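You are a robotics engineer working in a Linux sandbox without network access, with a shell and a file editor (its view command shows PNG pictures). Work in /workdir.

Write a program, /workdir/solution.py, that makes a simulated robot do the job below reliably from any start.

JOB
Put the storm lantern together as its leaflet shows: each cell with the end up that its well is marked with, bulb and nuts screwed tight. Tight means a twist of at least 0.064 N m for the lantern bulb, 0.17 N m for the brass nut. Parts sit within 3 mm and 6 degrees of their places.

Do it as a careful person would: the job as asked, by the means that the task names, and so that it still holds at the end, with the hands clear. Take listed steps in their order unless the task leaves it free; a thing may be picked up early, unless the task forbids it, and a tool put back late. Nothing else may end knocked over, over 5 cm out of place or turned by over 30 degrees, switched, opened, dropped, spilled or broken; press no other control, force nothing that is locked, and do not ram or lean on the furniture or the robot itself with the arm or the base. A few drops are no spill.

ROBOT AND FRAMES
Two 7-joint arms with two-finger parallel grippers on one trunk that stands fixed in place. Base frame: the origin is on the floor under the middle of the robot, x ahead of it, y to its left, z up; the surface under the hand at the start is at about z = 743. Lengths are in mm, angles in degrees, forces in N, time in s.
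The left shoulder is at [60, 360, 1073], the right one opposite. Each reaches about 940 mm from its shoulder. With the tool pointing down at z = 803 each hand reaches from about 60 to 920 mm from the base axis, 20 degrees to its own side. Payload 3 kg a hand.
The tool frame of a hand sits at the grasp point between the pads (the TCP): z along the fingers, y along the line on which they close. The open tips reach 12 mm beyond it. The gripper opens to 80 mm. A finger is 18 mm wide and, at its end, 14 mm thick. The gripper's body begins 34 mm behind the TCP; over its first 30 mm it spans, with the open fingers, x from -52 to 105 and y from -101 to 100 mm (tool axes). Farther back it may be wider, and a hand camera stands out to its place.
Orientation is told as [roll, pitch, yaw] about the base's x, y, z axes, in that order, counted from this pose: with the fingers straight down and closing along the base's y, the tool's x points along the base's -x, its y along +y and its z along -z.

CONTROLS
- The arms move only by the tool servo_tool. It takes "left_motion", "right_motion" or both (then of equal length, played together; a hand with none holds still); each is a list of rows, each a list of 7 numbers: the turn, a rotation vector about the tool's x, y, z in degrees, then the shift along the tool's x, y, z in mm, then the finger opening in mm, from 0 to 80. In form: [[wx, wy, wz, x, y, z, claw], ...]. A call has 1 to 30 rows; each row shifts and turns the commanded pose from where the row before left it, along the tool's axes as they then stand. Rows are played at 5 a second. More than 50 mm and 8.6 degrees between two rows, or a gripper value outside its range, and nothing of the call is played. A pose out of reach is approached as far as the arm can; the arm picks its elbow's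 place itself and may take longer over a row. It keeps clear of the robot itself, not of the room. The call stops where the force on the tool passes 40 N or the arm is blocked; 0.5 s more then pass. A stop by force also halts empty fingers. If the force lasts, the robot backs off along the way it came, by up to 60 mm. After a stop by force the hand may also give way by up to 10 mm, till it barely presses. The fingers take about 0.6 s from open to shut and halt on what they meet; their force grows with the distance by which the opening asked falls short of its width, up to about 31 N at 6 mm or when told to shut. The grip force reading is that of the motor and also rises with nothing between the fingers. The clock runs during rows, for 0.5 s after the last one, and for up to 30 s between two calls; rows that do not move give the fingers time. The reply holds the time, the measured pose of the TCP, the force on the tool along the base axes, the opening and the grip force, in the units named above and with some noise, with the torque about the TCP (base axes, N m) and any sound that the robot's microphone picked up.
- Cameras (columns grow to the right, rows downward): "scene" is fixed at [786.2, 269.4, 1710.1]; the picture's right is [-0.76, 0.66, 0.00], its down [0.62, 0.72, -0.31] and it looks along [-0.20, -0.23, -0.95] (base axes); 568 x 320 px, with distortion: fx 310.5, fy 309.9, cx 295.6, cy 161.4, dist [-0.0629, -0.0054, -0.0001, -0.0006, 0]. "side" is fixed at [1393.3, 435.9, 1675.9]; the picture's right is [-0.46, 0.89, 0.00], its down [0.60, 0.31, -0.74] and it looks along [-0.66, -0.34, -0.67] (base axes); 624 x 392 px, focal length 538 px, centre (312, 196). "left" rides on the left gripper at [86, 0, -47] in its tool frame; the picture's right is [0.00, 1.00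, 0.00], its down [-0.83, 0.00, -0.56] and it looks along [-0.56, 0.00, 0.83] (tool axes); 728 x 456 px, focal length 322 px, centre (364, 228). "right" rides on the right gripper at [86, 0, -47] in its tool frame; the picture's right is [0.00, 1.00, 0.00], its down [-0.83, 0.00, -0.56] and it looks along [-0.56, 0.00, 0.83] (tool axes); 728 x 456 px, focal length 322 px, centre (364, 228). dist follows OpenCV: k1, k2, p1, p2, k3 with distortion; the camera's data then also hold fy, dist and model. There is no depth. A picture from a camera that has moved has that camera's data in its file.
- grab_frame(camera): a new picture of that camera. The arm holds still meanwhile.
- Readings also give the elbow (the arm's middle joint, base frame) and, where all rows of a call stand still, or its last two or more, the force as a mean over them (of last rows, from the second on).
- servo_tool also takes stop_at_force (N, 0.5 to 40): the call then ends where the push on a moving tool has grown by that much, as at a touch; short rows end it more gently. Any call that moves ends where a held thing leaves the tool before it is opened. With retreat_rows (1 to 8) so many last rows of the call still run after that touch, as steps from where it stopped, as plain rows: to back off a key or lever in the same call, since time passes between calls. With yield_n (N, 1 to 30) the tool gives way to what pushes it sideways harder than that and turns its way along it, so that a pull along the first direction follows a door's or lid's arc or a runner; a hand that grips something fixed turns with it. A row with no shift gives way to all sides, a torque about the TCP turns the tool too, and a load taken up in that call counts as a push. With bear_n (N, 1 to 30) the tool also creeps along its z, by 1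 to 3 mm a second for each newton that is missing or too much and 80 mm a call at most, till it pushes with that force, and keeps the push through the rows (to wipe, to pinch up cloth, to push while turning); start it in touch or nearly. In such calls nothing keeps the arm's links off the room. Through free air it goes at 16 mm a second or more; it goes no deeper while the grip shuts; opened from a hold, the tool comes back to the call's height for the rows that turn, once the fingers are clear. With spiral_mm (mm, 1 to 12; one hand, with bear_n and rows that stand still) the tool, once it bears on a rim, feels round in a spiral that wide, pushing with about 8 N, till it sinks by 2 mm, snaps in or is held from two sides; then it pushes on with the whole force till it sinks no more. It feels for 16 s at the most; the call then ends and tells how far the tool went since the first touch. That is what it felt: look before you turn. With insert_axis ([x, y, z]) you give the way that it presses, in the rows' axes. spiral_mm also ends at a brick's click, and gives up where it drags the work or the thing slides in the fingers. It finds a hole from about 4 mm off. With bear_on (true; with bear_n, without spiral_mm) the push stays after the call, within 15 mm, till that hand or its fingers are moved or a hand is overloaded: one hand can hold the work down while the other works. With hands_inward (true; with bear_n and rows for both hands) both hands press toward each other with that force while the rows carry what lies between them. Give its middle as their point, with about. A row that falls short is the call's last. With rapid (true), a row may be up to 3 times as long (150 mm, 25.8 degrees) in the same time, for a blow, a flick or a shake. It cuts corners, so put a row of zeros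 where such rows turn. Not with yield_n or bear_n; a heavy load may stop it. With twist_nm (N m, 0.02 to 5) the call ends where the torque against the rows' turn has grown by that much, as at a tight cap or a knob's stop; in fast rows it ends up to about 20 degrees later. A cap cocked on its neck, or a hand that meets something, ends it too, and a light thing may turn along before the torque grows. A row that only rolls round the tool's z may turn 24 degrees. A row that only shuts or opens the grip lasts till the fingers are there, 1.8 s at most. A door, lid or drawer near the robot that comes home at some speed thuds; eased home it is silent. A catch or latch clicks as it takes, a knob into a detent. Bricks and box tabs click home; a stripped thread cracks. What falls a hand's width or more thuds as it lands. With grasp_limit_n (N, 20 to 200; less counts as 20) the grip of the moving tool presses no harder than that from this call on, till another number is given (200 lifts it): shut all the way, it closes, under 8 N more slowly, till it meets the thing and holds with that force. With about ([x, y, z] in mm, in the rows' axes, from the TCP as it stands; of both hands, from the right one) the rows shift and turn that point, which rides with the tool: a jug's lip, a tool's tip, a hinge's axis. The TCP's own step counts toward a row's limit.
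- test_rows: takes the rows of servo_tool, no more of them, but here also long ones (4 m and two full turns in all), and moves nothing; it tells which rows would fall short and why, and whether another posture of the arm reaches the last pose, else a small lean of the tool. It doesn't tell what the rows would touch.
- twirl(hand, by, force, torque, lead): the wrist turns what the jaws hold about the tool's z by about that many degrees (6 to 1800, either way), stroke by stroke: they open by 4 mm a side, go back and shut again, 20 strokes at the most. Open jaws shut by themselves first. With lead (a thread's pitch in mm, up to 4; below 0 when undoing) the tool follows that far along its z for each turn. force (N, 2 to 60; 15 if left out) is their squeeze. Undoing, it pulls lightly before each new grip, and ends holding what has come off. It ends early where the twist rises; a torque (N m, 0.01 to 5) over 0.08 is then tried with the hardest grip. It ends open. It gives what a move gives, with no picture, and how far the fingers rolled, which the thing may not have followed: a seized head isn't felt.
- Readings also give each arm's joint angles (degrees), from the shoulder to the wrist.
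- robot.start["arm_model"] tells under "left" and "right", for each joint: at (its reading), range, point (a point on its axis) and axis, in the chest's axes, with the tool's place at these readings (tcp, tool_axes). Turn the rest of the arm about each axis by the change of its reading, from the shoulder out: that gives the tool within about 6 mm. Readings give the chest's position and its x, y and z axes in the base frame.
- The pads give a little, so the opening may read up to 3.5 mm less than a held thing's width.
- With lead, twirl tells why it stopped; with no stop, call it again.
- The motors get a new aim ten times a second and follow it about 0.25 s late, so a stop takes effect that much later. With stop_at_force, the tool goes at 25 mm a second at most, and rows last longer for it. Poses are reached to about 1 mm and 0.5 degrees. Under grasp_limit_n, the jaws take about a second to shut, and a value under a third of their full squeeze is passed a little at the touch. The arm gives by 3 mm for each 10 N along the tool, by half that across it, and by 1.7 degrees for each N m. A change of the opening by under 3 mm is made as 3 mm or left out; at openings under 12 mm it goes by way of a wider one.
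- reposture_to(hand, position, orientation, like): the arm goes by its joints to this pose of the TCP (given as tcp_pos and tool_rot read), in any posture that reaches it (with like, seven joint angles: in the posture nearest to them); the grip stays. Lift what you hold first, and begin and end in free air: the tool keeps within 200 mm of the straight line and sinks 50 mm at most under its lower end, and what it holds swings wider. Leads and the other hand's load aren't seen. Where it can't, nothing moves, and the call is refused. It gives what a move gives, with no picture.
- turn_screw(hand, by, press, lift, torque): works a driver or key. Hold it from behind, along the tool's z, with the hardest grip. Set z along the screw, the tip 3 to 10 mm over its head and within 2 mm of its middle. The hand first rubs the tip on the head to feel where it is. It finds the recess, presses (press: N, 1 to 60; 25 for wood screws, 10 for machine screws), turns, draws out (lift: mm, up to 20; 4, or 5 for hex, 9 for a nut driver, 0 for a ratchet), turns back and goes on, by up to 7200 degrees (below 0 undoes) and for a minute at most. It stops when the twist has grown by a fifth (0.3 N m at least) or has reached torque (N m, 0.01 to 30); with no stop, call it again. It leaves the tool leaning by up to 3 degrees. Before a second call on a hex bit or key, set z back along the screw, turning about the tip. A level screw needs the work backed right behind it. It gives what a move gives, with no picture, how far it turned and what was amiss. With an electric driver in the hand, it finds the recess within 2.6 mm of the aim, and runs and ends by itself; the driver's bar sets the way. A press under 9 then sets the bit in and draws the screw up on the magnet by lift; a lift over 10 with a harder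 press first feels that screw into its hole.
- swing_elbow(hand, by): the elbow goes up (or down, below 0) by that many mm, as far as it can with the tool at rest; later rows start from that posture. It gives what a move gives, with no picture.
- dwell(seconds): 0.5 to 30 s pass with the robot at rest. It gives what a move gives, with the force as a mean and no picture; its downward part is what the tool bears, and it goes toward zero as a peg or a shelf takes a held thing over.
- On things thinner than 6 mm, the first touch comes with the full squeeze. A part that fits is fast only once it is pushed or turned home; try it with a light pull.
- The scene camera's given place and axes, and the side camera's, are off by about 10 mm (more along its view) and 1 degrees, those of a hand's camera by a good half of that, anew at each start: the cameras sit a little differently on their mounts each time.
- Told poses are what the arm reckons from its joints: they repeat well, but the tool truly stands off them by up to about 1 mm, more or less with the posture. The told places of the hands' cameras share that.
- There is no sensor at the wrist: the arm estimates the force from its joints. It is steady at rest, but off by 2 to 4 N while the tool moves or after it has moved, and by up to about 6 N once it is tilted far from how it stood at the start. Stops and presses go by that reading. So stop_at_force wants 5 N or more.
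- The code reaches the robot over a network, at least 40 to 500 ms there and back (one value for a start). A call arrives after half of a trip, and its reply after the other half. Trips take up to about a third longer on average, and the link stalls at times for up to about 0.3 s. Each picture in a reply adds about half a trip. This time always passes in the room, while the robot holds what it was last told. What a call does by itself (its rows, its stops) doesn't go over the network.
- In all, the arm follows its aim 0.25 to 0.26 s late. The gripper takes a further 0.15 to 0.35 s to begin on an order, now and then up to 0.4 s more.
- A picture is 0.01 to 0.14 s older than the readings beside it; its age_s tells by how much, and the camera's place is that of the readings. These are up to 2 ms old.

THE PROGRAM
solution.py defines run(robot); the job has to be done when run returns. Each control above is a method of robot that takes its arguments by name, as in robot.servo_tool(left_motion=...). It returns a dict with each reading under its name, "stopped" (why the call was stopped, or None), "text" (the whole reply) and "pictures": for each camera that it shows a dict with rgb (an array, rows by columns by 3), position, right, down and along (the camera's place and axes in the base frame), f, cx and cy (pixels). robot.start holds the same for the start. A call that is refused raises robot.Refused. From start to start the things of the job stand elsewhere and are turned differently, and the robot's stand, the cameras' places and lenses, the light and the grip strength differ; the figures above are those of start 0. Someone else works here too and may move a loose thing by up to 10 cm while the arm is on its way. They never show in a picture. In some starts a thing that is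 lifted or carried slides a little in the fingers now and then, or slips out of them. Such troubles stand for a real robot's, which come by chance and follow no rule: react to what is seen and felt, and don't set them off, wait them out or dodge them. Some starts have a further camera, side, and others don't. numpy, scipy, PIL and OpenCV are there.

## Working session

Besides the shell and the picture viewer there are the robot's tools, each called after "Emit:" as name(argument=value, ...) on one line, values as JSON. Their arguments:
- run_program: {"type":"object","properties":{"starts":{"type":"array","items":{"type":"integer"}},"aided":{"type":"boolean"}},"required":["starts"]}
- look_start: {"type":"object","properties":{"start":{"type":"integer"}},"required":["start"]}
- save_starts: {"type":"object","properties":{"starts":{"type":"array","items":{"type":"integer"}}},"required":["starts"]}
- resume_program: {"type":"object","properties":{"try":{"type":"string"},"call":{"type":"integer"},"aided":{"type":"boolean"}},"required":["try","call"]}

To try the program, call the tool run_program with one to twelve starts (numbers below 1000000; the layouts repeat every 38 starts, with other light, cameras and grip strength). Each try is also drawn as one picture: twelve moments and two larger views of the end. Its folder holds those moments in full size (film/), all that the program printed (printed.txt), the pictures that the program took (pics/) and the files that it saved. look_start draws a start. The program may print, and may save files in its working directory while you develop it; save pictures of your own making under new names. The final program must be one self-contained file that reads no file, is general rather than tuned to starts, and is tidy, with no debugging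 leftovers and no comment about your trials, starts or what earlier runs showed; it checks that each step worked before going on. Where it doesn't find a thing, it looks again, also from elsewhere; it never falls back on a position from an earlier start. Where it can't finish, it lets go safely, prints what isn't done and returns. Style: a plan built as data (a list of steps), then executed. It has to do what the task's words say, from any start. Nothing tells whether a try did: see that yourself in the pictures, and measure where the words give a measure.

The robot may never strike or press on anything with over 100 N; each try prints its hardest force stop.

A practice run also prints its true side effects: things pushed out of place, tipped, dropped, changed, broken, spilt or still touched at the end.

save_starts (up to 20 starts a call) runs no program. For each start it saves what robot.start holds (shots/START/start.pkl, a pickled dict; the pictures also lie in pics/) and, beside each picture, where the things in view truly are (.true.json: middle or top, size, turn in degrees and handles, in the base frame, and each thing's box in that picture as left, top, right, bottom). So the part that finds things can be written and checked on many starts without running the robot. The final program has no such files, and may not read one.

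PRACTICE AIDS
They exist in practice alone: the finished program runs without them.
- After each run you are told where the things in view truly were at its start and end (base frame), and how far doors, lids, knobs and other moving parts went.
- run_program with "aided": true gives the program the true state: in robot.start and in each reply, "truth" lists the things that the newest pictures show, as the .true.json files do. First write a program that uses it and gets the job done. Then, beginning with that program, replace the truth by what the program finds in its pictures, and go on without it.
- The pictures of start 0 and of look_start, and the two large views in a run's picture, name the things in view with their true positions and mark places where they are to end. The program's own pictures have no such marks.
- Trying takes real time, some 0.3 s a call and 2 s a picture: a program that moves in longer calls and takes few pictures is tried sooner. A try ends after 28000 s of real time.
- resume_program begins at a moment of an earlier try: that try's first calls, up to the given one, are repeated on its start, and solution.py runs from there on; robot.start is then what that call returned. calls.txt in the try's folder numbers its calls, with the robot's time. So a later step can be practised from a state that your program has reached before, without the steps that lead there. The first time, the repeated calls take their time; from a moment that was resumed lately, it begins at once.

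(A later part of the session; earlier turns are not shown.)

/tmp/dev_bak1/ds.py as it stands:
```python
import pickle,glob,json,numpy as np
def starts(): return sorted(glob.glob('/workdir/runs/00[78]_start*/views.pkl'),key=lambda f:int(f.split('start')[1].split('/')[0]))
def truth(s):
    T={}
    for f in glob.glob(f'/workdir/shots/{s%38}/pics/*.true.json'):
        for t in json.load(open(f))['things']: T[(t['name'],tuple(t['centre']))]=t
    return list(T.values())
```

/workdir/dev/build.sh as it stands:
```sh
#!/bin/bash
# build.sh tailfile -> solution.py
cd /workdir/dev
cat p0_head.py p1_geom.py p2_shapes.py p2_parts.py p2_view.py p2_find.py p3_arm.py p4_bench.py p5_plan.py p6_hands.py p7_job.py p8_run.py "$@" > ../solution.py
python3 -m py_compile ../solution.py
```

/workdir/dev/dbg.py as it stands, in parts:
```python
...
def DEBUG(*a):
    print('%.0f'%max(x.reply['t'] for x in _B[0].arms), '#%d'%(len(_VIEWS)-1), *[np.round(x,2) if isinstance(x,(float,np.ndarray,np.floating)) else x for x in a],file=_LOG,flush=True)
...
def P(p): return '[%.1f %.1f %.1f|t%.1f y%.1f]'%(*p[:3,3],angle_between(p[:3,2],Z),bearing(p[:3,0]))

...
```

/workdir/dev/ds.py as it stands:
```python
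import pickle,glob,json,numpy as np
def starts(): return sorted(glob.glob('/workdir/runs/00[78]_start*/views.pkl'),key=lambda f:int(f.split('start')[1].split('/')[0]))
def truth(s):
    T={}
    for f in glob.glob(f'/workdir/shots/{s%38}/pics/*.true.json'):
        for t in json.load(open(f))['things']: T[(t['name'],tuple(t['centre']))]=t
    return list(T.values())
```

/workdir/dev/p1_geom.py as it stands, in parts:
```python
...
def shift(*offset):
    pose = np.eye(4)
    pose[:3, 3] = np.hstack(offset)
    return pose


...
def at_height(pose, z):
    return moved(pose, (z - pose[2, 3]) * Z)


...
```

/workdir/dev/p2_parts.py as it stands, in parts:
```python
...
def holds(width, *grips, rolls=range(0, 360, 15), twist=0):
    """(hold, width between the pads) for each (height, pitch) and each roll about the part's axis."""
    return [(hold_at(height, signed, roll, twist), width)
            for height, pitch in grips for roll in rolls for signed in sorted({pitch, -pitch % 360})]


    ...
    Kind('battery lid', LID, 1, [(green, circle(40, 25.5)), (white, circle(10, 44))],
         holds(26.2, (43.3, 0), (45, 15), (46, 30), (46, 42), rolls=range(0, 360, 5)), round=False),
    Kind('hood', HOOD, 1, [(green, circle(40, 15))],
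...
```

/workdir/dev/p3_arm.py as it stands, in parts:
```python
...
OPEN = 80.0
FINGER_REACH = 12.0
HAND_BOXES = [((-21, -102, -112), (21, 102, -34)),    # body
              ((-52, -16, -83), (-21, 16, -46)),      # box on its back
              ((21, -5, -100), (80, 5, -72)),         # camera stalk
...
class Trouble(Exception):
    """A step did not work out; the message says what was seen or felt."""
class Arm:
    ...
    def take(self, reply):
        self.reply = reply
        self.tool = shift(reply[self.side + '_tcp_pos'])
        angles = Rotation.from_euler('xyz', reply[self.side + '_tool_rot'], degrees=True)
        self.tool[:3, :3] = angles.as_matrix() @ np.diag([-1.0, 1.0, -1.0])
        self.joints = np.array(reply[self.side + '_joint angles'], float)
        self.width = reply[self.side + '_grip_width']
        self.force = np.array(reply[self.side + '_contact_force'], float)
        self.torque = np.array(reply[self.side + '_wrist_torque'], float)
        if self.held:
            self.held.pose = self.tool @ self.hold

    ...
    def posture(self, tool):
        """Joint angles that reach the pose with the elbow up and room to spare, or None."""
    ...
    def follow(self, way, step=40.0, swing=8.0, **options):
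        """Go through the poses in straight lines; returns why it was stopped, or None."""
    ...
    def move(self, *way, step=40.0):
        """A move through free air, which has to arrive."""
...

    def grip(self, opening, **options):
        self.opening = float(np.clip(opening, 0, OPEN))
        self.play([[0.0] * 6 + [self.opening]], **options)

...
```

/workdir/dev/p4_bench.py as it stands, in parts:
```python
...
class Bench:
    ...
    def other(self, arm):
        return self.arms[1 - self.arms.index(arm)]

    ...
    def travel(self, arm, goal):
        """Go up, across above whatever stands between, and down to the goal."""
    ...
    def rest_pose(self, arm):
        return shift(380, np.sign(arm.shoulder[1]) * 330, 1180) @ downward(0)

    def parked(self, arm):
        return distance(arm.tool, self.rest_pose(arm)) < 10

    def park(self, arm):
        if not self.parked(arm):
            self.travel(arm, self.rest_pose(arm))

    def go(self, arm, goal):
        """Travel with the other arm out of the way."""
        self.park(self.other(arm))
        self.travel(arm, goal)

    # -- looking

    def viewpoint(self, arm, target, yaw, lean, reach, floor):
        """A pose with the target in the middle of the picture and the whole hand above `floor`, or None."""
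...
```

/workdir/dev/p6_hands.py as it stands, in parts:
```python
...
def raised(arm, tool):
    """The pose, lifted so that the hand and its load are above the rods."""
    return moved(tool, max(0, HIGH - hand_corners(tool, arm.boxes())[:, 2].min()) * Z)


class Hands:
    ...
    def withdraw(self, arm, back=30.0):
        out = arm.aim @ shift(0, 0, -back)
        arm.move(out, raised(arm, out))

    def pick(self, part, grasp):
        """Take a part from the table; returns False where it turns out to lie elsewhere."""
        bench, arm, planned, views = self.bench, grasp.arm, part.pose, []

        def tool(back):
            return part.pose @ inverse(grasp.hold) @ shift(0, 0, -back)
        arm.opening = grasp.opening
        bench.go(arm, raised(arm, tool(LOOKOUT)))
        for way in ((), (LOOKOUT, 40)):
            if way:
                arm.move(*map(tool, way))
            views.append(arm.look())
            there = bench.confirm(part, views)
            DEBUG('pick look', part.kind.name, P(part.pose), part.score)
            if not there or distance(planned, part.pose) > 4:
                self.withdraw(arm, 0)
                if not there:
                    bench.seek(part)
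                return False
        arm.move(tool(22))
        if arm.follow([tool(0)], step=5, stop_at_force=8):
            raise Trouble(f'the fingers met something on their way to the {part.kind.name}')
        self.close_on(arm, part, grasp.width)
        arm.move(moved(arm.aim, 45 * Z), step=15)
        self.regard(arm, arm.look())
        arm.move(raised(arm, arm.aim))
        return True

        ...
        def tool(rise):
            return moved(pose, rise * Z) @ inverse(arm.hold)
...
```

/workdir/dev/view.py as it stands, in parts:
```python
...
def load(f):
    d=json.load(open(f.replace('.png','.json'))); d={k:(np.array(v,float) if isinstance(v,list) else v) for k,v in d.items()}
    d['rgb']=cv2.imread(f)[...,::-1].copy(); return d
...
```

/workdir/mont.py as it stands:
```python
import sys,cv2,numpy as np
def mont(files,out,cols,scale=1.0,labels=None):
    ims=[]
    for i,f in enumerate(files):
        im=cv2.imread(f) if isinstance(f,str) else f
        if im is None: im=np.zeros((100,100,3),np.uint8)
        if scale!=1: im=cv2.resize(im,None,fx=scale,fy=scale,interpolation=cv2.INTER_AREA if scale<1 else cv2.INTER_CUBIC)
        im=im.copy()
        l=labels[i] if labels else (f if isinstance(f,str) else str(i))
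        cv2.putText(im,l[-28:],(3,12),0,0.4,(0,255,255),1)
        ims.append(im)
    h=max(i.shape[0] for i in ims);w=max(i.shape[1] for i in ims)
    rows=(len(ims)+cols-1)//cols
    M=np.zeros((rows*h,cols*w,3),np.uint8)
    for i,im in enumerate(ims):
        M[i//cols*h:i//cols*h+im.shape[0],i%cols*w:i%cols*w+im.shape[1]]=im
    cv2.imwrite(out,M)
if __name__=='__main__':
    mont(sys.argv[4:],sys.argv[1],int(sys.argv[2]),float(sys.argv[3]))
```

```bash
cd /workdir/dev; cat p7_job.py p8_run.py dbg.py res.py t5.py deep.py t3.py mock.py
```

```text
# ---------------------------------------------------------------- the job

class Job:
    """The actions that the plan's steps are made of."""

    def __init__(self, bench):
        self.bench, self.hands = bench, Hands(bench)

    def seat(self, place):
        return self.bench.base.pose @ place.seat

    def height(self, arm, place):
        """Of the held part above its seat."""
        if arm.width < arm.held_width - 4:
            raise Trouble(f'the {place.kind.name} has left the fingers')
        return arm.held.pose[2, 3] - self.seat(place)[2, 3]

    # -- getting there

    def approach(self, arm, place, hold, spin):
        """Come over the place from above, looking again and again at the lantern and at what the hand holds."""
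        bench, views = self.bench, []

        def tool(aside, rise):
            pose = moved(self.seat(place) @ turn(spin * Z), (place.entry + rise) * Z)
            return pose @ inverse(arm.hold if arm.held else hold) @ shift(0, aside, 0)
        bench.go(arm, raised(arm, tool(*place.looks[0])))
        bench.sight_lantern([arm.look()], arm.held)
        for look in place.looks:
            arm.move(tool(*look))
            views.append(arm.look())
            if arm.held:
                self.hands.regard(arm, views[-1])
            bench.sight_lantern(views, arm.held)
        arm.move(tool(0, 3))

    def reach(self, place):
        """The arm whose open fingers are round the part in its place; one is brought there if none is."""
        hold, width = place.straight_holds()[0]
        for arm in self.bench.arms:
            if distance(arm.tool, self.seat(place) @ inverse(hold)) < 30:
                return arm
        options = [(self.hands.planner.seating(arm, hold, width, place), arm) for arm in self.bench.arms]
        seating, arm = min(options, key=lambda option: option[0] or (np.inf,))
        if not seating:
            raise Trouble(f'no hand can get at the {place.kind.name}')
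        _, spin, drop = seating
        arm.opening = width + 9
        self.approach(arm, place, hold, spin)
        if arm.follow([moved(arm.aim, (drop - place.entry - 3) * Z)], step=4, stop_at_force=8):
            raise Trouble(f'the fingers met something on their way to the {place.kind.name}')
        return arm

    def down_to(self, arm, place, rise, speed, force):
        """Feel the held part down to a height above its seat; returns the height that it gets to."""
        stopped = arm.follow([moved(arm.aim, (rise - self.height(arm, place)) * Z)], step=speed, stop_at_force=force)
        DEBUG('down', rise, stopped and stopped[:30], self.height(arm, place), arm.force)
        return self.height(arm, place)

    def enter(self, place):
        """Fetch a part and feel it into its guide; returns the arm and the height to let go at."""
        arm = self.hands.fetch(place)
        seating = self.hands.planner.seating(arm, arm.hold, arm.width, place)
        if not seating:
            raise Trouble(f'the {place.kind.name} cannot be put in as it is held')
        _, spin, drop = seating
        self.approach(arm, place, arm.hold, spin)
        if self.down_to(arm, place, place.entry - 7, 1.2, 6) > place.entry - 1.5:
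            arm.play([[0.0] * 6 + [arm.opening]] * 3, bear_n=8, spiral_mm=3)
            DEBUG('spiral', arm.reply['text'][-300:], self.height(arm, place), (arm.tool - arm.aim)[:3, 3])
            arm.aim = arm.tool
            if self.height(arm, place) > place.entry - 1.5:
                raise Trouble(f'the {place.kind.name} does not go in')
        return arm, drop

    def leave_in(self, arm, place):
        place.part = arm.held
        self.hands.let_go(arm, 8)
        place.part.pose, place.part.placed = self.seat(place), True

    # -- checking

    def rise_in_picture(self, view, place):
        """How far the picture shows the part above its seat; None if it does not show it there."""
        bench, seat, fits = self.bench, self.seat(place), []
        others = [part.thing for part in bench.lantern() if part is not place.part]
        for rise in (0, 4, 8):
            pose = moved(seat, rise * Z)
            motion, score = fit([(place.kind.shape, pose)], [view], shift(pose[:3, 3]), (1, 1, 0.5, 0.3, 0.3, 3), others, 8)
            fits.append((score, (motion @ pose - seat)[2, 3]))
        score, rise = max(fits)
        DEBUG('inspect', place.kind.name, score, rise, colour_share(Part(place.kind, seat), [view], others))
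        return rise if score > place.kind.least_score else None

    def inspect(self, arm, place):
        """Take the hand off and see that the part is in its seat, if need be from a second side."""
        self.hands.withdraw(arm)
        for aside in (0, 70, -140):
            if aside:
                arm.move(arm.aim @ shift(0, aside, 0))
            view = arm.look()
            self.bench.sight_lantern([view])
            rise = self.rise_in_picture(view, place)
            if rise is not None and rise < 4:
                return
        raise Trouble(f'the {place.kind.name} does not show in its seat')

    # -- actions

    def put_in(self, place):
        arm, drop = self.enter(place)
        if self.height(arm, place) > drop + 6:
            self.down_to(arm, place, drop + 4, 4, 12)
        height = self.down_to(arm, place, drop or -6, 1.2, 26 if self.height(arm, place) > drop + 6 else 12)
        if height > drop + 3:
            raise Trouble(f'the {place.kind.name} sticks {height:.0f} mm above its seat')
        self.leave_in(arm, place)
        if place.kind is not KINDS['cell']:
            self.inspect(arm, place)

    def press_home(self, place):
        """Push a cell down with the shut fingers, which tells its height as well."""
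        arm = self.reach(place)
        top = place.part.cloud[:, 2].max() + FINGER_REACH
        arm.move(at_height(arm.aim, top + 30))
        arm.grip(0)
        arm.follow([at_height(arm.aim, top + 3)], step=4, stop_at_force=8)
        arm.follow([at_height(arm.aim, top - 8)], step=1.5, stop_at_force=22)
        rise = arm.tool[2, 3] - top
        DEBUG('press', rise, arm.force)
        if not -5 < rise < 3:
            raise Trouble(f'the cell is felt {rise:.0f} mm above its seat')
        self.inspect(arm, place)

    def start_thread(self, place):
        """Set a part on its thread: bear lightly on it and turn till it has slid down to where that begins."""
        arm, _ = self.enter(place)
        seat = self.seat(place)
        for _ in range(3):
            arm.follow([seat @ turn(-angle * Z) @ inverse(seat) @ arm.aim for angle in range(5, 40, 5)], bear_n=5)
            height = self.height(arm, place)
            DEBUG('run on', height, arm.force, arm.reply['stopped'])
            if height < place.thread.length + 1.5:
                break
        if height > place.thread.length + 6:
            raise Trouble(f'the {place.kind.name} does not get down to its thread')
        self.leave_in(arm, place)

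    def stroke(self, arm, place, most):
        """Turn the part on by one stroke; returns how far the fingers rolled, and whether the twist rose."""
        thread, seat = place.thread, self.seat(place)
        across = seat @ downward(180 if seat[:3, 0] @ arm.tool[:3, 0] > 0 else 0)
        rise = max(0, thread.length - place.turns * thread.pitch)
        arm.move(moved(across @ turn(-thread.stroke / 2 * Z), (rise + thread.grip) * Z))
        by = max(20.0, min(most, thread.stroke, arm.roll_room(arm.joints) - 25))
        rolled, tight = arm.twirl(by=float(by), lead=thread.pitch, torque=thread.torque)
        place.turns += rolled / 360
        DEBUG('twirl', by, rolled, tight, place.turns, (inverse(seat) @ arm.tool)[:3, 3], arm.force, arm.joints[6], TRUE(arm, place))
        return rolled, tight

    def run_down(self, place):
        """Screw a nut down till it all but touches: tightened alone, it would tip the hood."""
        arm, goal = self.reach(place), place.thread.turns - 0.8
        while place.turns < goal - 0.03:
            if self.stroke(arm, place, 360 * (goal - place.turns))[1]:
                raise Trouble(f'the {place.kind.name} jams after {place.turns:.1f} turns')
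        self.inspect(arm, place)

    def tighten(self, place):
        """Screw the part down until the twist has risen to the torque and a further try hardly turns it."""
        arm, was_tight = self.reach(place), False
        while place.turns < place.thread.turns + 2:
            rolled, tight = self.stroke(arm, place, 360)
            if tight and was_tight and rolled < 15:
                if place.turns < place.thread.turns - 2:
                    raise Trouble(f'the {place.kind.name} jams after {place.turns:.1f} turns')
                return self.inspect(arm, place)
            was_tight = tight
        raise Trouble(f'the {place.kind.name} does not come tight')


# ---------------------------------------------------------------- the plan

@dataclass
class Thread:
    pitch: float
    length: float       # from where it catches down to the seat
    torque: float       # asked of the wrist: about twice what counts as tight
    stroke: float       # how far the hand can roll among the other parts
    grip: float         # height of the TCP above the part's underside while it is turned

    @property
    def turns(self):
        return self.length / self.pitch


@dataclass
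class Place:
    """Where a part belongs, in the frame of the base, and how it gets there."""
    kind: Kind
    seat: np.ndarray
    entry: float                            # height above the seat at which the part meets its guide
    drops: tuple = (0,)                     # heights above the seat at which it may be let go
    looks: tuple = ((0, 45), (0, 8))        # where to aim from: aside along the tool's y, and above the entry
    thread: Thread = None
    part: Part = None                       # what has been put there
    turns: float = 0.0                      # how far that has been screwed

    def straight_holds(self):
        """The holds with which an upright hand seats the part."""
        return [(hold, width) for hold, width in self.kind.holds if hold[2, 2] * self.seat[2, 2] < -0.99]


@dataclass
class Step:
    title: str
    action: callable
    place: Place
    done: bool = False


def build_plan(marks):
    """The leaflet's steps, with each cell turned as its well is marked."""
    ends = {1: ('plus', shift(0, 0, 7.2)), -1: ('minus', shift(0, 0, 68) @ turn(180 * X))}
    past_it = ((120, 40), (-120, 40), (0, 10))
    lid = Place(KINDS['battery lid'], shift(0, 0, DECK), ROD_TOP - DECK, looks=past_it)
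    cone = Place(KINDS['reflector cone'], shift(0, 0, 73.8), 18, (0, 2, 4, 6))
    bulb = Place(KINDS['bulb'], shift(0, 0, 79.7), 12.3, thread=Thread(2.8, 8.6, 0.13, 104, 48))
    globe = Place(KINDS['globe'], shift(0, 0, 73.4), 17, looks=((0, 70), (0, 8)))
    hood = Place(KINDS['hood'], shift(0, 0, 143.4), 22, looks=past_it)
    first, second = (Place(KINDS['brass nut'], shift(x, 0, 154.5), 17.5, (6,), thread=Thread(1, 6.4, 0.3, 128, 21))
                     for x in (ROD_X, -ROD_X))
    plan = []
    for mark, corner in sorted(zip(marks, CORNERS), reverse=True):
        end, seat = ends[mark]
        well = Place(KINDS['cell'], shift(np.multiply(corner, WELL_XY), 0) @ seat, 41, (2, 4, 6, 9, 12, 15, 18, 21, 24))
        plan += [Step(f'put in a cell with its {end} end up', Job.put_in, well),
                 Step('press that cell home', Job.press_home, well)]
    return plan + [
        Step('put on the battery lid', Job.put_in, lid),
        Step('put on the reflector cone', Job.put_in, cone),
        Step('set the bulb in its socket', Job.start_thread, bulb),
        Step('screw the bulb tight', Job.tighten, bulb),
        Step('put on the globe', Job.put_in, globe),
        Step('put on the hood', Job.put_in, hood),
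        Step('set the first nut on its rod', Job.start_thread, first),
        Step('run the first nut down', Job.run_down, first),
        Step('set the second nut on its rod', Job.start_thread, second),
        Step('screw the second nut tight', Job.tighten, second),
        Step('screw the first nut tight', Job.tighten, first)]


def attempt(robot, hands, title, action, *arguments):
    """Try an action up to four times, getting clear in between; returns whether it worked."""
    for number in range(4):
        try:
            if number:
                hands.recover()
            action(*arguments)
            return True
        except (Trouble, robot.Refused) as trouble:
            print(f'Trouble as I {title}: {trouble}.')
            DEBUG('TROUBLE', TRACE())
    return False


def run(robot):
    bench = Bench(robot)
    job = Job(bench)
    if attempt(robot, job.hands, 'look over the table', bench.survey):
        plan = build_plan(bench.marks)
        for step in plan:
            DEBUG('STEP', step.title, MARK(plan))
            step.done = attempt(robot, job.hands, step.title, step.action, job, step.place)
            if not step.done:
                break
        left = [step.title for step in plan if not step.done]
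    else:
        left = ['the whole job']
    attempt(robot, job.hands, 'take the hands clear', job.hands.retire)
    print('Not done: ' + '; '.join(left) + '.' if left else 'The lantern is put together.')


import pickle as _pk, time as _tm, os as _os, traceback as _tb
_VIEWS=[]; _LOG=open('log.txt','w')
def DEBUG(*a):
    print('%.0f'%max(x.reply['t'] for x in _B[0].arms), '#%d'%(len(_VIEWS)-1), *[np.round(x,2) if isinstance(x,(float,np.ndarray,np.floating)) else x for x in a],file=_LOG,flush=True)
def look(self):
    r=self.robot.grab_frame(camera=self.side); pic=r['pictures'][self.side]
    v=View(self,pic)
    _VIEWS.append(dict(side=self.side,tool=self.tool.copy(),width=self.width,pic={k:pic[k] for k in pic if k!='rgb'},t=self.reply['t'],mount=self.mount_error.copy(),
        jpg=cv2.imencode('.png',np.asarray(pic['rgb']))[1],truth=r.get('truth'),
        held=self.held and (self.held.kind.name,self.hold.copy()),tag=TAG[0],parts=_B and [(p.kind.name,p.pose.copy(),p.placed) for p in _B[0].standing()]))
    v.n=len(_VIEWS)-1
    return v
Arm.look=look
TAG=['']; _B=[]
def SAVE():
    _pk.dump(_VIEWS,open('views.pkl','wb'))
def STATE(b,name):
    _pk.dump(dict(t=max(a.reply['t'] for a in b.arms),base=b.base.pose,parts=[(p.kind.name,p.pose,p.placed) for p in b.parts],border=b.border,marks=b.marks,mount=[a.mount_error for a in b.arms],
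      arms=[(a.opening,a.held and b.parts.index(a.held),a.hold,a.aim) for a in b.arms]),open(name+'.pkl','wb'))
    DEBUG('STATE',name)
def RESTORE(b,f):
    d=_pk.load(open(f,'rb')); b.base=Part(KINDS['base'],d['base'],True); b.parts=[Part(KINDS[n],p,pl) for n,p,pl in d['parts']]; b.border=d['border']; b.marks=d['marks']
    for a,m,(o,h,hold,aim) in zip(b.arms,d['mount'],d['arms']): a.mount_error=m; a.opening=o; a.held=None if h is None else b.parts[h]; a.hold=hold
def P(p): return '[%.1f %.1f %.1f|t%.1f y%.1f]'%(*p[:3,3],angle_between(p[:3,2],Z),bearing(p[:3,0]))

def TRUE(arm,place):
    if not _DEEP[0] or place.turns<place.thread.turns-1.7: return ''
    arm.look(); return [(t['name'][-4:],t['yaw'],t['centre'][2],t['tilt']) for t in _VIEWS[-1]['truth'] or [] if t['name'] in('brass nut','lantern hood') and t['centre'][2]>800]
_DEEP=[0]

def TRACE(): return str(__import__('sys').exc_info()[1])+' @ '+' < '.join('%s:%d'%(f.name,f.lineno) for f in _tb.extract_tb(__import__('sys').exc_info()[2])[::-1])
def MARK(plan):
    b=_B[0]; k=sum(s.done for s in plan); TAG[0]=plan[k].title
    _pk.dump(dict(t=max(a.reply['t'] for a in b.arms),base=b.base.pose,parts=[(p.kind.name,p.pose,p.placed) for p in b.parts],border=b.border,marks=b.marks,mount=[a.mount_error for a in b.arms],
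      arms=[(a.opening,a.held and b.parts.index(a.held),a.hold,a.aim) for a in b.arms],k=k,calls=_N[0],
      places=[(0,0)]*_K[0]+[(s.place and s.place.part in b.parts and [b.parts.index(s.place.part)],s.place and s.place.turns) for s in plan]),open('k%02d.pkl'%(k+_K[0]),'wb'))
    return 'k%d call %d'%(k+_K[0],_N[0])
_K=[0]
_N=[0]
class _Counted:
    def __init__(s,r): s.r=r
    def __getattr__(s,n):
        v=getattr(s.r,n)
        if n in('start','Refused'): return v
        def f(**k):
            out=v(**k); _N[0]+=1
            snd=__import__('re').findall(r'[^\n]*(?:sound|microphone|thud|click|crack|hear)[^\n]*',out.get('text',''))
            if out.get('stopped') and not k.get('stop_at_force') and n!='twirl' or snd: DEBUG('CALL',_N[0],n,out.get('stopped'),snd)
            return out
        return f
_run=run; _init=Bench.__init__
def _binit(s,r): _init(s,r); _B[:]=[s]
Bench.__init__=_binit
def run(robot):
    t=_tm.time()
    try: _run(_Counted(robot))
    except Exception: print(_tb.format_exc()[-900:])
    finally: SAVE(); print('real %.0f cpu %.0f'%(_tm.time()-t,_tm.process_time()))

def RESUME(run,k):
    global build_plan
    f='/workdir/runs/%s/k%02d.pkl'%(run,k); d=_pk.load(open(f,'rb')); _K[0]=k; _N[0]=d['calls']; bp=build_plan
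    def clean(p):
        q=p.copy(); q[:3,:3]=Rotation.from_matrix(p[:3,:3]).as_matrix(); return q
    def survey(b):
        RESTORE(b,f)
        for p in [b.base,*b.parts]: p.pose=clean(p.pose)
    def plan(marks):
        pl=bp(marks)
        for s,(i,t) in zip(pl,d['places']):
            if i: s.place.part=_B[0].parts[i[0]]; s.place.turns=t
        return pl[k:]
    Bench.survey=survey; build_plan=plan
RESUME('022_start7',8)
_mv=Arm.move
def mv(s,*way,step=40.):
    t=s.robot.test_rows(**{s.side+'_motion':s.rows(way,step,8.)[:30]}); print(len(way),s.joints,t['text'][:600])
    try: _mv(s,*way,step=step)
    finally: print(s.reply['text'].split('chest axes')[1][50:], s.joints)
    if len(way)>3: raise SystemError
Arm.move=mv
def attempt(robot,hands,title,action,*a):
    action(*a); return True
_DEEP[0]=1
def run(robot):
    b=Bench(robot); _B.append(b); _DEEP[0]=1
    try:
        RESTORE(b,'/workdir/runs/018_start0/n0.pkl'); job=Job(b); h=job.hands
        a=b.arms[1]; a.aim=a.tool; p=a.held; p.pose=a.tool@a.hold; a.held_width=a.width
        plan=build_plan(b.marks)[-5:]
        def tr(a,s):
            a.look(); print(s,P(inverse(b.base.pose)@a.tool),a.joints[6],a.force,a.torque,a.width,[(t['yaw'],t['centre'][2],t['tilt']) for t in _VIEWS[-1]['truth'] or [] if t['name'] in('lantern base','brass nut','lantern hood') and t['centre'][2]>800])
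        job.enter=lambda place:(a,0)
        for step in plan:
            print(step.title); step.action(job,step.place)
            job.__dict__.pop('enter',None)
        for step in plan[-2:]:
            a=job.reach(step.place); a.move(moved(job.seat(step.place)@spun_like(downward(0),inverse(job.seat(step.place))@a.tool),21*Z))
            a.grip(0); tr(a,'gripped')
            for k in range(8):
                a.play([[0,0,.4,0,0,0,0]]*2+[[0.]*7]*3); a.aim=a.tool; tr(a,'roll')
                if abs(a.torque[2])>0.55: break
            a.grip(36); tr(a,'open'); h.withdraw(a)
    except Exception: print(_tb.format_exc()[-700:])
    finally: SAVE()
exec(open('/workdir/dev/L.py').read())
def DEBUG(*a): pass
for _f in ('p4_bench','p5_plan'): exec(compile(open(f'/workdir/dev/{_f}.py').read(),_f,'exec'),globals())
class Rob: pass
def bench(s):
    r=Rob(); r.start=pickle.load(open(f'/workdir/shots/{s}/start.pkl','rb')); b=Bench(r)
    for t in truth(s):
        n=[k for k in KINDS if t['name'] in (k,'lantern '+k)]
        if not n: continue
        k=KINDS[n[0]]
        if n[0]=='base': b.base=Part(k,tpose(t),True)
        elif n[0]=='bulb': b.parts.append(Part(k,shift(t['centre'][:2],743)@turn(t['yaw']*Z)@k.resting(90)))
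        else: b.parts.append(Part(k,shift(t['centre'][:2],743)@turn(t['yaw']*Z)))
    b.border=ConvexHull(b.obstacles()[:-1,:2]).equations
    return b
```

```bash
cd /workdir/dev; python3 - <<'E'
import re
def sub(f,a,b,n=1):
    s=open(f).read(); assert s.count(a)>=1,(f,a); s=s.replace(a,b) if n==0 else s.replace(a,b,n); open(f,'w').write(s)
sub('p2_parts.py',"holds(26.2, (43.3, 0), (45, 15), (46, 30), (46, 42)","holds(26.2, (45.5, 0), (47, 15), (48, 30), (48, 42)")
sub('p6_hands.py',"""        arm.move(tool(22))
        if arm.follow([tool(0)], step=5, stop_at_force=8):""","""        if arm.follow([tool(30), tool(0)], step=5, stop_at_force=8):""")
sub('p3_arm.py','''    def grip(self, opening''','''    def wound(self):
        """Whether the arm has let its upper part turn far from the posture that the plans reckon with."""
        return abs(self.joints[2]) > 45

    def reposture(self, tool):
        """Go to a pose by the joints, so as to arrive with the elbow up."""
        angles = Rotation.from_matrix(tool[:3, :3] @ FLIP).as_euler('xyz', degrees=True)
        self.take(self.robot.reposture_to(hand=self.side, position=tool[:3, 3].tolist(), orientation=angles.tolist(),
                                          like=self.posture(tool).tolist()))
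        self.aim = self.tool
        if self.reply['stopped']:
            raise Trouble(f"the {self.side} arm {self.reply['stopped']}")

    def grip(self, opening''')
sub('p3_arm.py',"angles.as_matrix() @ np.diag([-1.0, 1.0, -1.0])","angles.as_matrix() @ FLIP")
sub('p3_arm.py',"FINGER_REACH = 12.0\n","FINGER_REACH = 12.0\nFLIP = np.diag([-1.0, 1.0, -1.0])       # the tool's axes where its told angles are zero\n")
sub('p4_bench.py',"shift(380, np.sign(arm.shoulder[1]) * 330, 1180)","shift(360, np.sign(arm.shoulder[1]) * 490, 1190)")
sub('p4_bench.py','''        if not self.parked(arm):
            self.travel(arm, self.rest_pose(arm))
''','''        if arm.wound():
            DEBUG('wound', arm.side, arm.joints)
            arm.follow([at_height(arm.aim, max(arm.aim[2, 3], 1150))])
            if arm.tool[2, 3] > 1080:
                arm.reposture(self.rest_pose(arm))
                DEBUG('unwound', arm.joints, P(arm.tool))
        if not self.parked(arm):
            self.travel(arm, self.rest_pose(arm))
''')
sub('p4_bench.py','''        self.park(self.other(arm))
        self.travel(arm, goal)
''','''        self.park(self.other(arm))
        if arm.wound():
            self.park(arm)
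        self.travel(arm, goal)
        DEBUG('went', arm.side, arm.joints.round().astype(int).tolist())
''')
sub('p6_hands.py','''        arm.move(out, raised(arm, out))
''','''        stopped = arm.follow([out, raised(arm, out)])
        if stopped:
            raise Trouble(f'the {arm.side} arm {stopped}')
''')
E
./build.sh dbg.py deep.py; head -30 ../runs/022_start7/calls.txt; ls ../runs/022_start7
```

```text
1 2.7 s servo_tool
2 5.6 s servo_tool
3 5.9 s grab_frame
4 10.9 s servo_tool
5 11.2 s grab_frame
6 14.1 s servo_tool
7 14.5 s grab_frame
8 17.1 s servo_tool
9 17.4 s grab_frame
10 19.9 s servo_tool
11 20.2 s grab_frame
12 24.3 s servo_tool
13 28.0 s servo_tool
14 28.3 s grab_frame
15 30.8 s servo_tool
16 31.2 s grab_frame
17 34.0 s servo_tool
18 34.4 s grab_frame
19 37.2 s servo_tool
20 37.5 s grab_frame
21 40.4 s servo_tool
22 40.8 s grab_frame
23 44.0 s servo_tool
24 44.4 s grab_frame
25 47.4 s servo_tool
26 47.8 s grab_frame
27 51.0 s servo_tool
28 51.4 s grab_frame
29 54.4 s servo_tool
30 54.7 s grab_frame
calls.txt
film
film.png
k00.pkl
k01.pkl
k02.pkl
k03.pkl
k04.pkl
k05.pkl
k06.pkl
k07.pkl
k08.pkl
pics
printed.txt
solution.py
views.pkl
```

View /workdir/start0/pics/000_side.png

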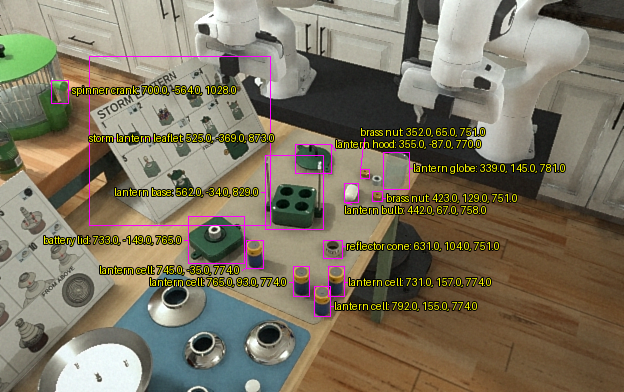

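```bash
cd /workdir/dev; cat L.py | head -40; python3 - <<'E'
import json,glob,collections
own=('lantern','brass','battery','reflector','storm')
for s in range(38):
    seen={}
    for f in glob.glob(f'/workdir/shots/{s}/pics/*.true.json')+glob.glob(f'/workdir/shots/{s}/*.true.json'):
        d=json.load(open(f))
        for t in (d if isinstance(d,list) else d.get('things',[])):
            c=t.get('centre') or t.get('top')
            if c and not t['name'].startswith(own[:4]) and c[2]>900: seen[t['name']]=(c,t.get('size'))
    print(s,seen)
E
```

```text
import sys,pickle,time; sys.path.insert(0,'/workdir'); sys.path.insert(0,'/workdir/dev')
from ds import *
from mont import mont
for _f in ('p0_head','p1_geom','p2_shapes','p2_parts','p2_view','p2_find','p3_arm'):
    exec(compile(open(f'/workdir/dev/{_f}.py').read(),_f,'exec'),globals())
np.set_printoptions(precision=2,suppress=True,linewidth=170)
class FA:
    def __init__(s,side): s.side=side; s.mount_error=np.zeros(6)
def loadviews(f):
    arms={s:FA(s) for s in ('left','right')}; out=[]
    for d in pickle.load(open(f,'rb')):
        a=arms[d['side']]; a.tool=d['tool']; a.width=d['width']
        v=View(a,d['pic']); v.tag=d.get('tag'); v.raw=d['pic']['rgb']; v.joints=d.get('joints'); v.d=d; out.append(v)
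    return arms,out
def sno(f): return int(f.split('start')[1].split('/')[0])
def tpose(t):
    return shift(t['centre'][:2],t['foot_top_z'][0])@turn(t['yaw']*Z)
def draw(v,items,centre=None,half=100,scale=3,gamma=.7,others=()):
    if centre is None: centre=apply(items[0][1],[0,0,min(items[0][0].height/2,40)])
    u=v.project(np.array([centre]))[0].round().astype(int)
    M=np.array([[scale,0,-(u[0]-half)*scale],[0,scale,-(u[1]-half)*scale]],float)
    im=cv2.warpAffine((255*(v.raw[...,::-1]/255.)**gamma).astype(np.uint8),M,(int(2*half*scale),)*2,flags=cv2.INTER_CUBIC)
    for sh,po in items:
        p,_=sh.edges(apply(inverse(po),v.camera[:3,3])); P=apply(po,p); P=P[v.shows(P,others)]
        for q in v.project(P)@M[:,:2].T+M[:,2]: cv2.circle(im,tuple((q*16).round().astype(int)),14,(0,0,255),-1,cv2.LINE_AA,4)
    return im
def calviews(f):
    arms,V=loadviews(f); C=pickle.load(open('/workdir/dev/cal.pkl','rb'))
    for s,a in arms.items(): a.mount_error,a.base=C[sno(f),s]
    for v in V: v.mask_fingers()
    return arms,V
def runviews(r):
    arms={s:FA(s) for s in ('left','right')}; out=[]
    for d in pickle.load(open(f'/workdir/runs/{r}/views.pkl','rb')):
        a=FA(d['side']); a.mount_error=d['mount']; a.tool=d['tool']; a.width=d['width']; a.hold=d['held'] and d['held'][1]
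        d['pic']['rgb']=cv2.imdecode(d['jpg'],1)
        v=View(a,d['pic']); v.tag=d.get('tag'); v.raw=d['pic']['rgb']; v.d=d; v.n=len(out); out.append(v)
    return out
def P(p): return '[%.1f %.1f %.1f|t%.1f y%.1f]'%(*p[:3,3],angle_between(p[:3,2],Z),bearing(p[:3,0]))
0 {'spinner crank': ([700.0, -564.0, 1028.0], None)}
1 {}
2 {'spinner crank': ([700.0, -514.0, 1028.0], None), 'salad oil bottle': ([880.0, -520.0, 999.0], [56.0, 56.0, 198.0]), 'salad spinner': ([700.0, -673.0, 980.0], [250.0, 236.0, 160.0])}
3 {'salad oil bottle': ([880.0, -570.0, 999.0], [56.0, 56.0, 198.0])}
4 {'spinner crank': ([800.0, -564.0, 1028.0], None)}
5 {'spinner crank': ([750.0, -514.0, 1028.0], None)}
6 {'spinner crank': ([750.0, -564.0, 1028.0], None)}
7 {'spinner crank': ([750.0, -514.0, 1028.0], None)}
8 {'spinner crank': ([750.0, -514.0, 1028.0], None)}
9 {}
10 {'spinner crank': ([700.0, -514.0, 1028.0], None)}
11 {'spinner crank': ([750.0, -664.0, 1028.0], None)}
12 {'spinner crank': ([700.0, -564.0, 1028.0], None), 'lid': ([880.0, -570.0, 1093.0], [32.0, 32.0, 16.0]), 'salad oil bottle': ([880.0, -570.0, 999.0], [56.0, 56.0, 198.0])}
13 {'spinner crank': ([750.0, -614.0, 1028.0], None), 'salad oil bottle': ([930.0, -620.0, 999.0], [56.0, 56.0, 198.0])}
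14 {'spinner crank': ([750.0, -564.0, 1028.0], None), 'salad oil bottle': ([930.0, -570.0, 999.0], [56.0, 56.0, 198.0]), 'lid': ([930.0, -570.0, 1093.0], [32.0, 32.0, 16.0])}
15 {'spinner crank': ([700.0, -514.0, 1028.0], None), 'salad oil bottle': ([880.0, -520.0, 999.0], [56.0, 56.0, 198.0])}
16 {'spinner crank': ([750.0, -514.0, 1028.0], None)}
17 {'salad oil bottle': ([930.0, -570.0, 999.0], [56.0, 56.0, 198.0])}
18 {'spinner crank': ([650.0, -464.0, 1028.0], None), 'lid': ([830.0, -470.0, 1093.0], [32.0, 32.0, 16.0]), 'salad oil bottle': ([830.0, -470.0, 999.0], [56.0, 56.0, 198.0])}
19 {'salad spinner': ([750.0, -773.0, 980.0], [250.0, 236.0, 160.0]), 'spinner basket': ([750.0, -780.0, 967.0], None)}
20 {'spinner crank': ([800.0, -464.0, 1028.0], None), 'lid': ([980.0, -470.0, 1093.0], [32.0, 32.0, 16.0]), 'spinner lid': ([800.0, -630.0, 1073.0], [240.0, 240.0, 37.0])}
21 {'spinner crank': ([750.0, -614.0, 1028.0], None)}
22 {'spinner crank': ([750.0, -614.0, 1028.0], None)}
23 {}
24 {'spinner crank': ([650.0, -464.0, 1028.0], None), 'salad oil bottle': ([830.0, -470.0, 999.0], [56.0, 56.0, 198.0]), 'lid': ([830.0, -470.0, 1093.0], [32.0, 32.0, 16.0])}
25 {'spinner crank': ([750.0, -614.0, 1028.0], None)}
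26 {'spinner crank': ([700.0, -514.0, 1028.0], None), 'salad oil bottle': ([880.0, -520.0, 999.0], [56.0, 56.0, 198.0]), 'spinner lid': ([700.0, -680.0, 1073.0], [240.0, 240.0, 37.0])}
27 {'spinner crank': ([700.0, -514.0, 1028.0], None)}
28 {'spinner crank': ([750.0, -564.0, 1028.0], None)}
29 {'spinner crank': ([700.0, -564.0, 1028.0], None), 'lid': ([880.0, -570.0, 1093.0], [32.0, 32.0, 16.0]), 'salad oil bottle': ([880.0, -570.0, 999.0], [56.0, 56.0, 198.0])}
30 {'spinner crank': ([700.0, -514.0, 1028.0], None), 'salad oil bottle': ([880.0, -520.0, 999.0], [56.0, 56.0, 198.0]), 'lid': ([880.0, -520.0, 1093.0], [32.0, 32.0, 16.0])}
31 {'spinner crank': ([750.0, -564.0, 1028.0], None), 'lid': ([930.0, -570.0, 1093.0], [32.0, 32.0, 16.0])}
32 {}
33 {'spinner crank': ([750.0, -564.0, 1028.0], None), 'salad oil bottle': ([930.0, -570.0, 999.0], [56.0, 56.0, 198.0]), 'lid': ([930.0, -570.0, 1093.0], [32.0, 32.0, 16.0])}
34 {}
35 {'spinner crank': ([750.0, -514.0, 1028.0], None)}
36 {'spinner crank': ([750.0, -564.0, 1028.0], None)}
37 {'spinner crank': ([700.0, -514.0, 1028.0], None)}
```

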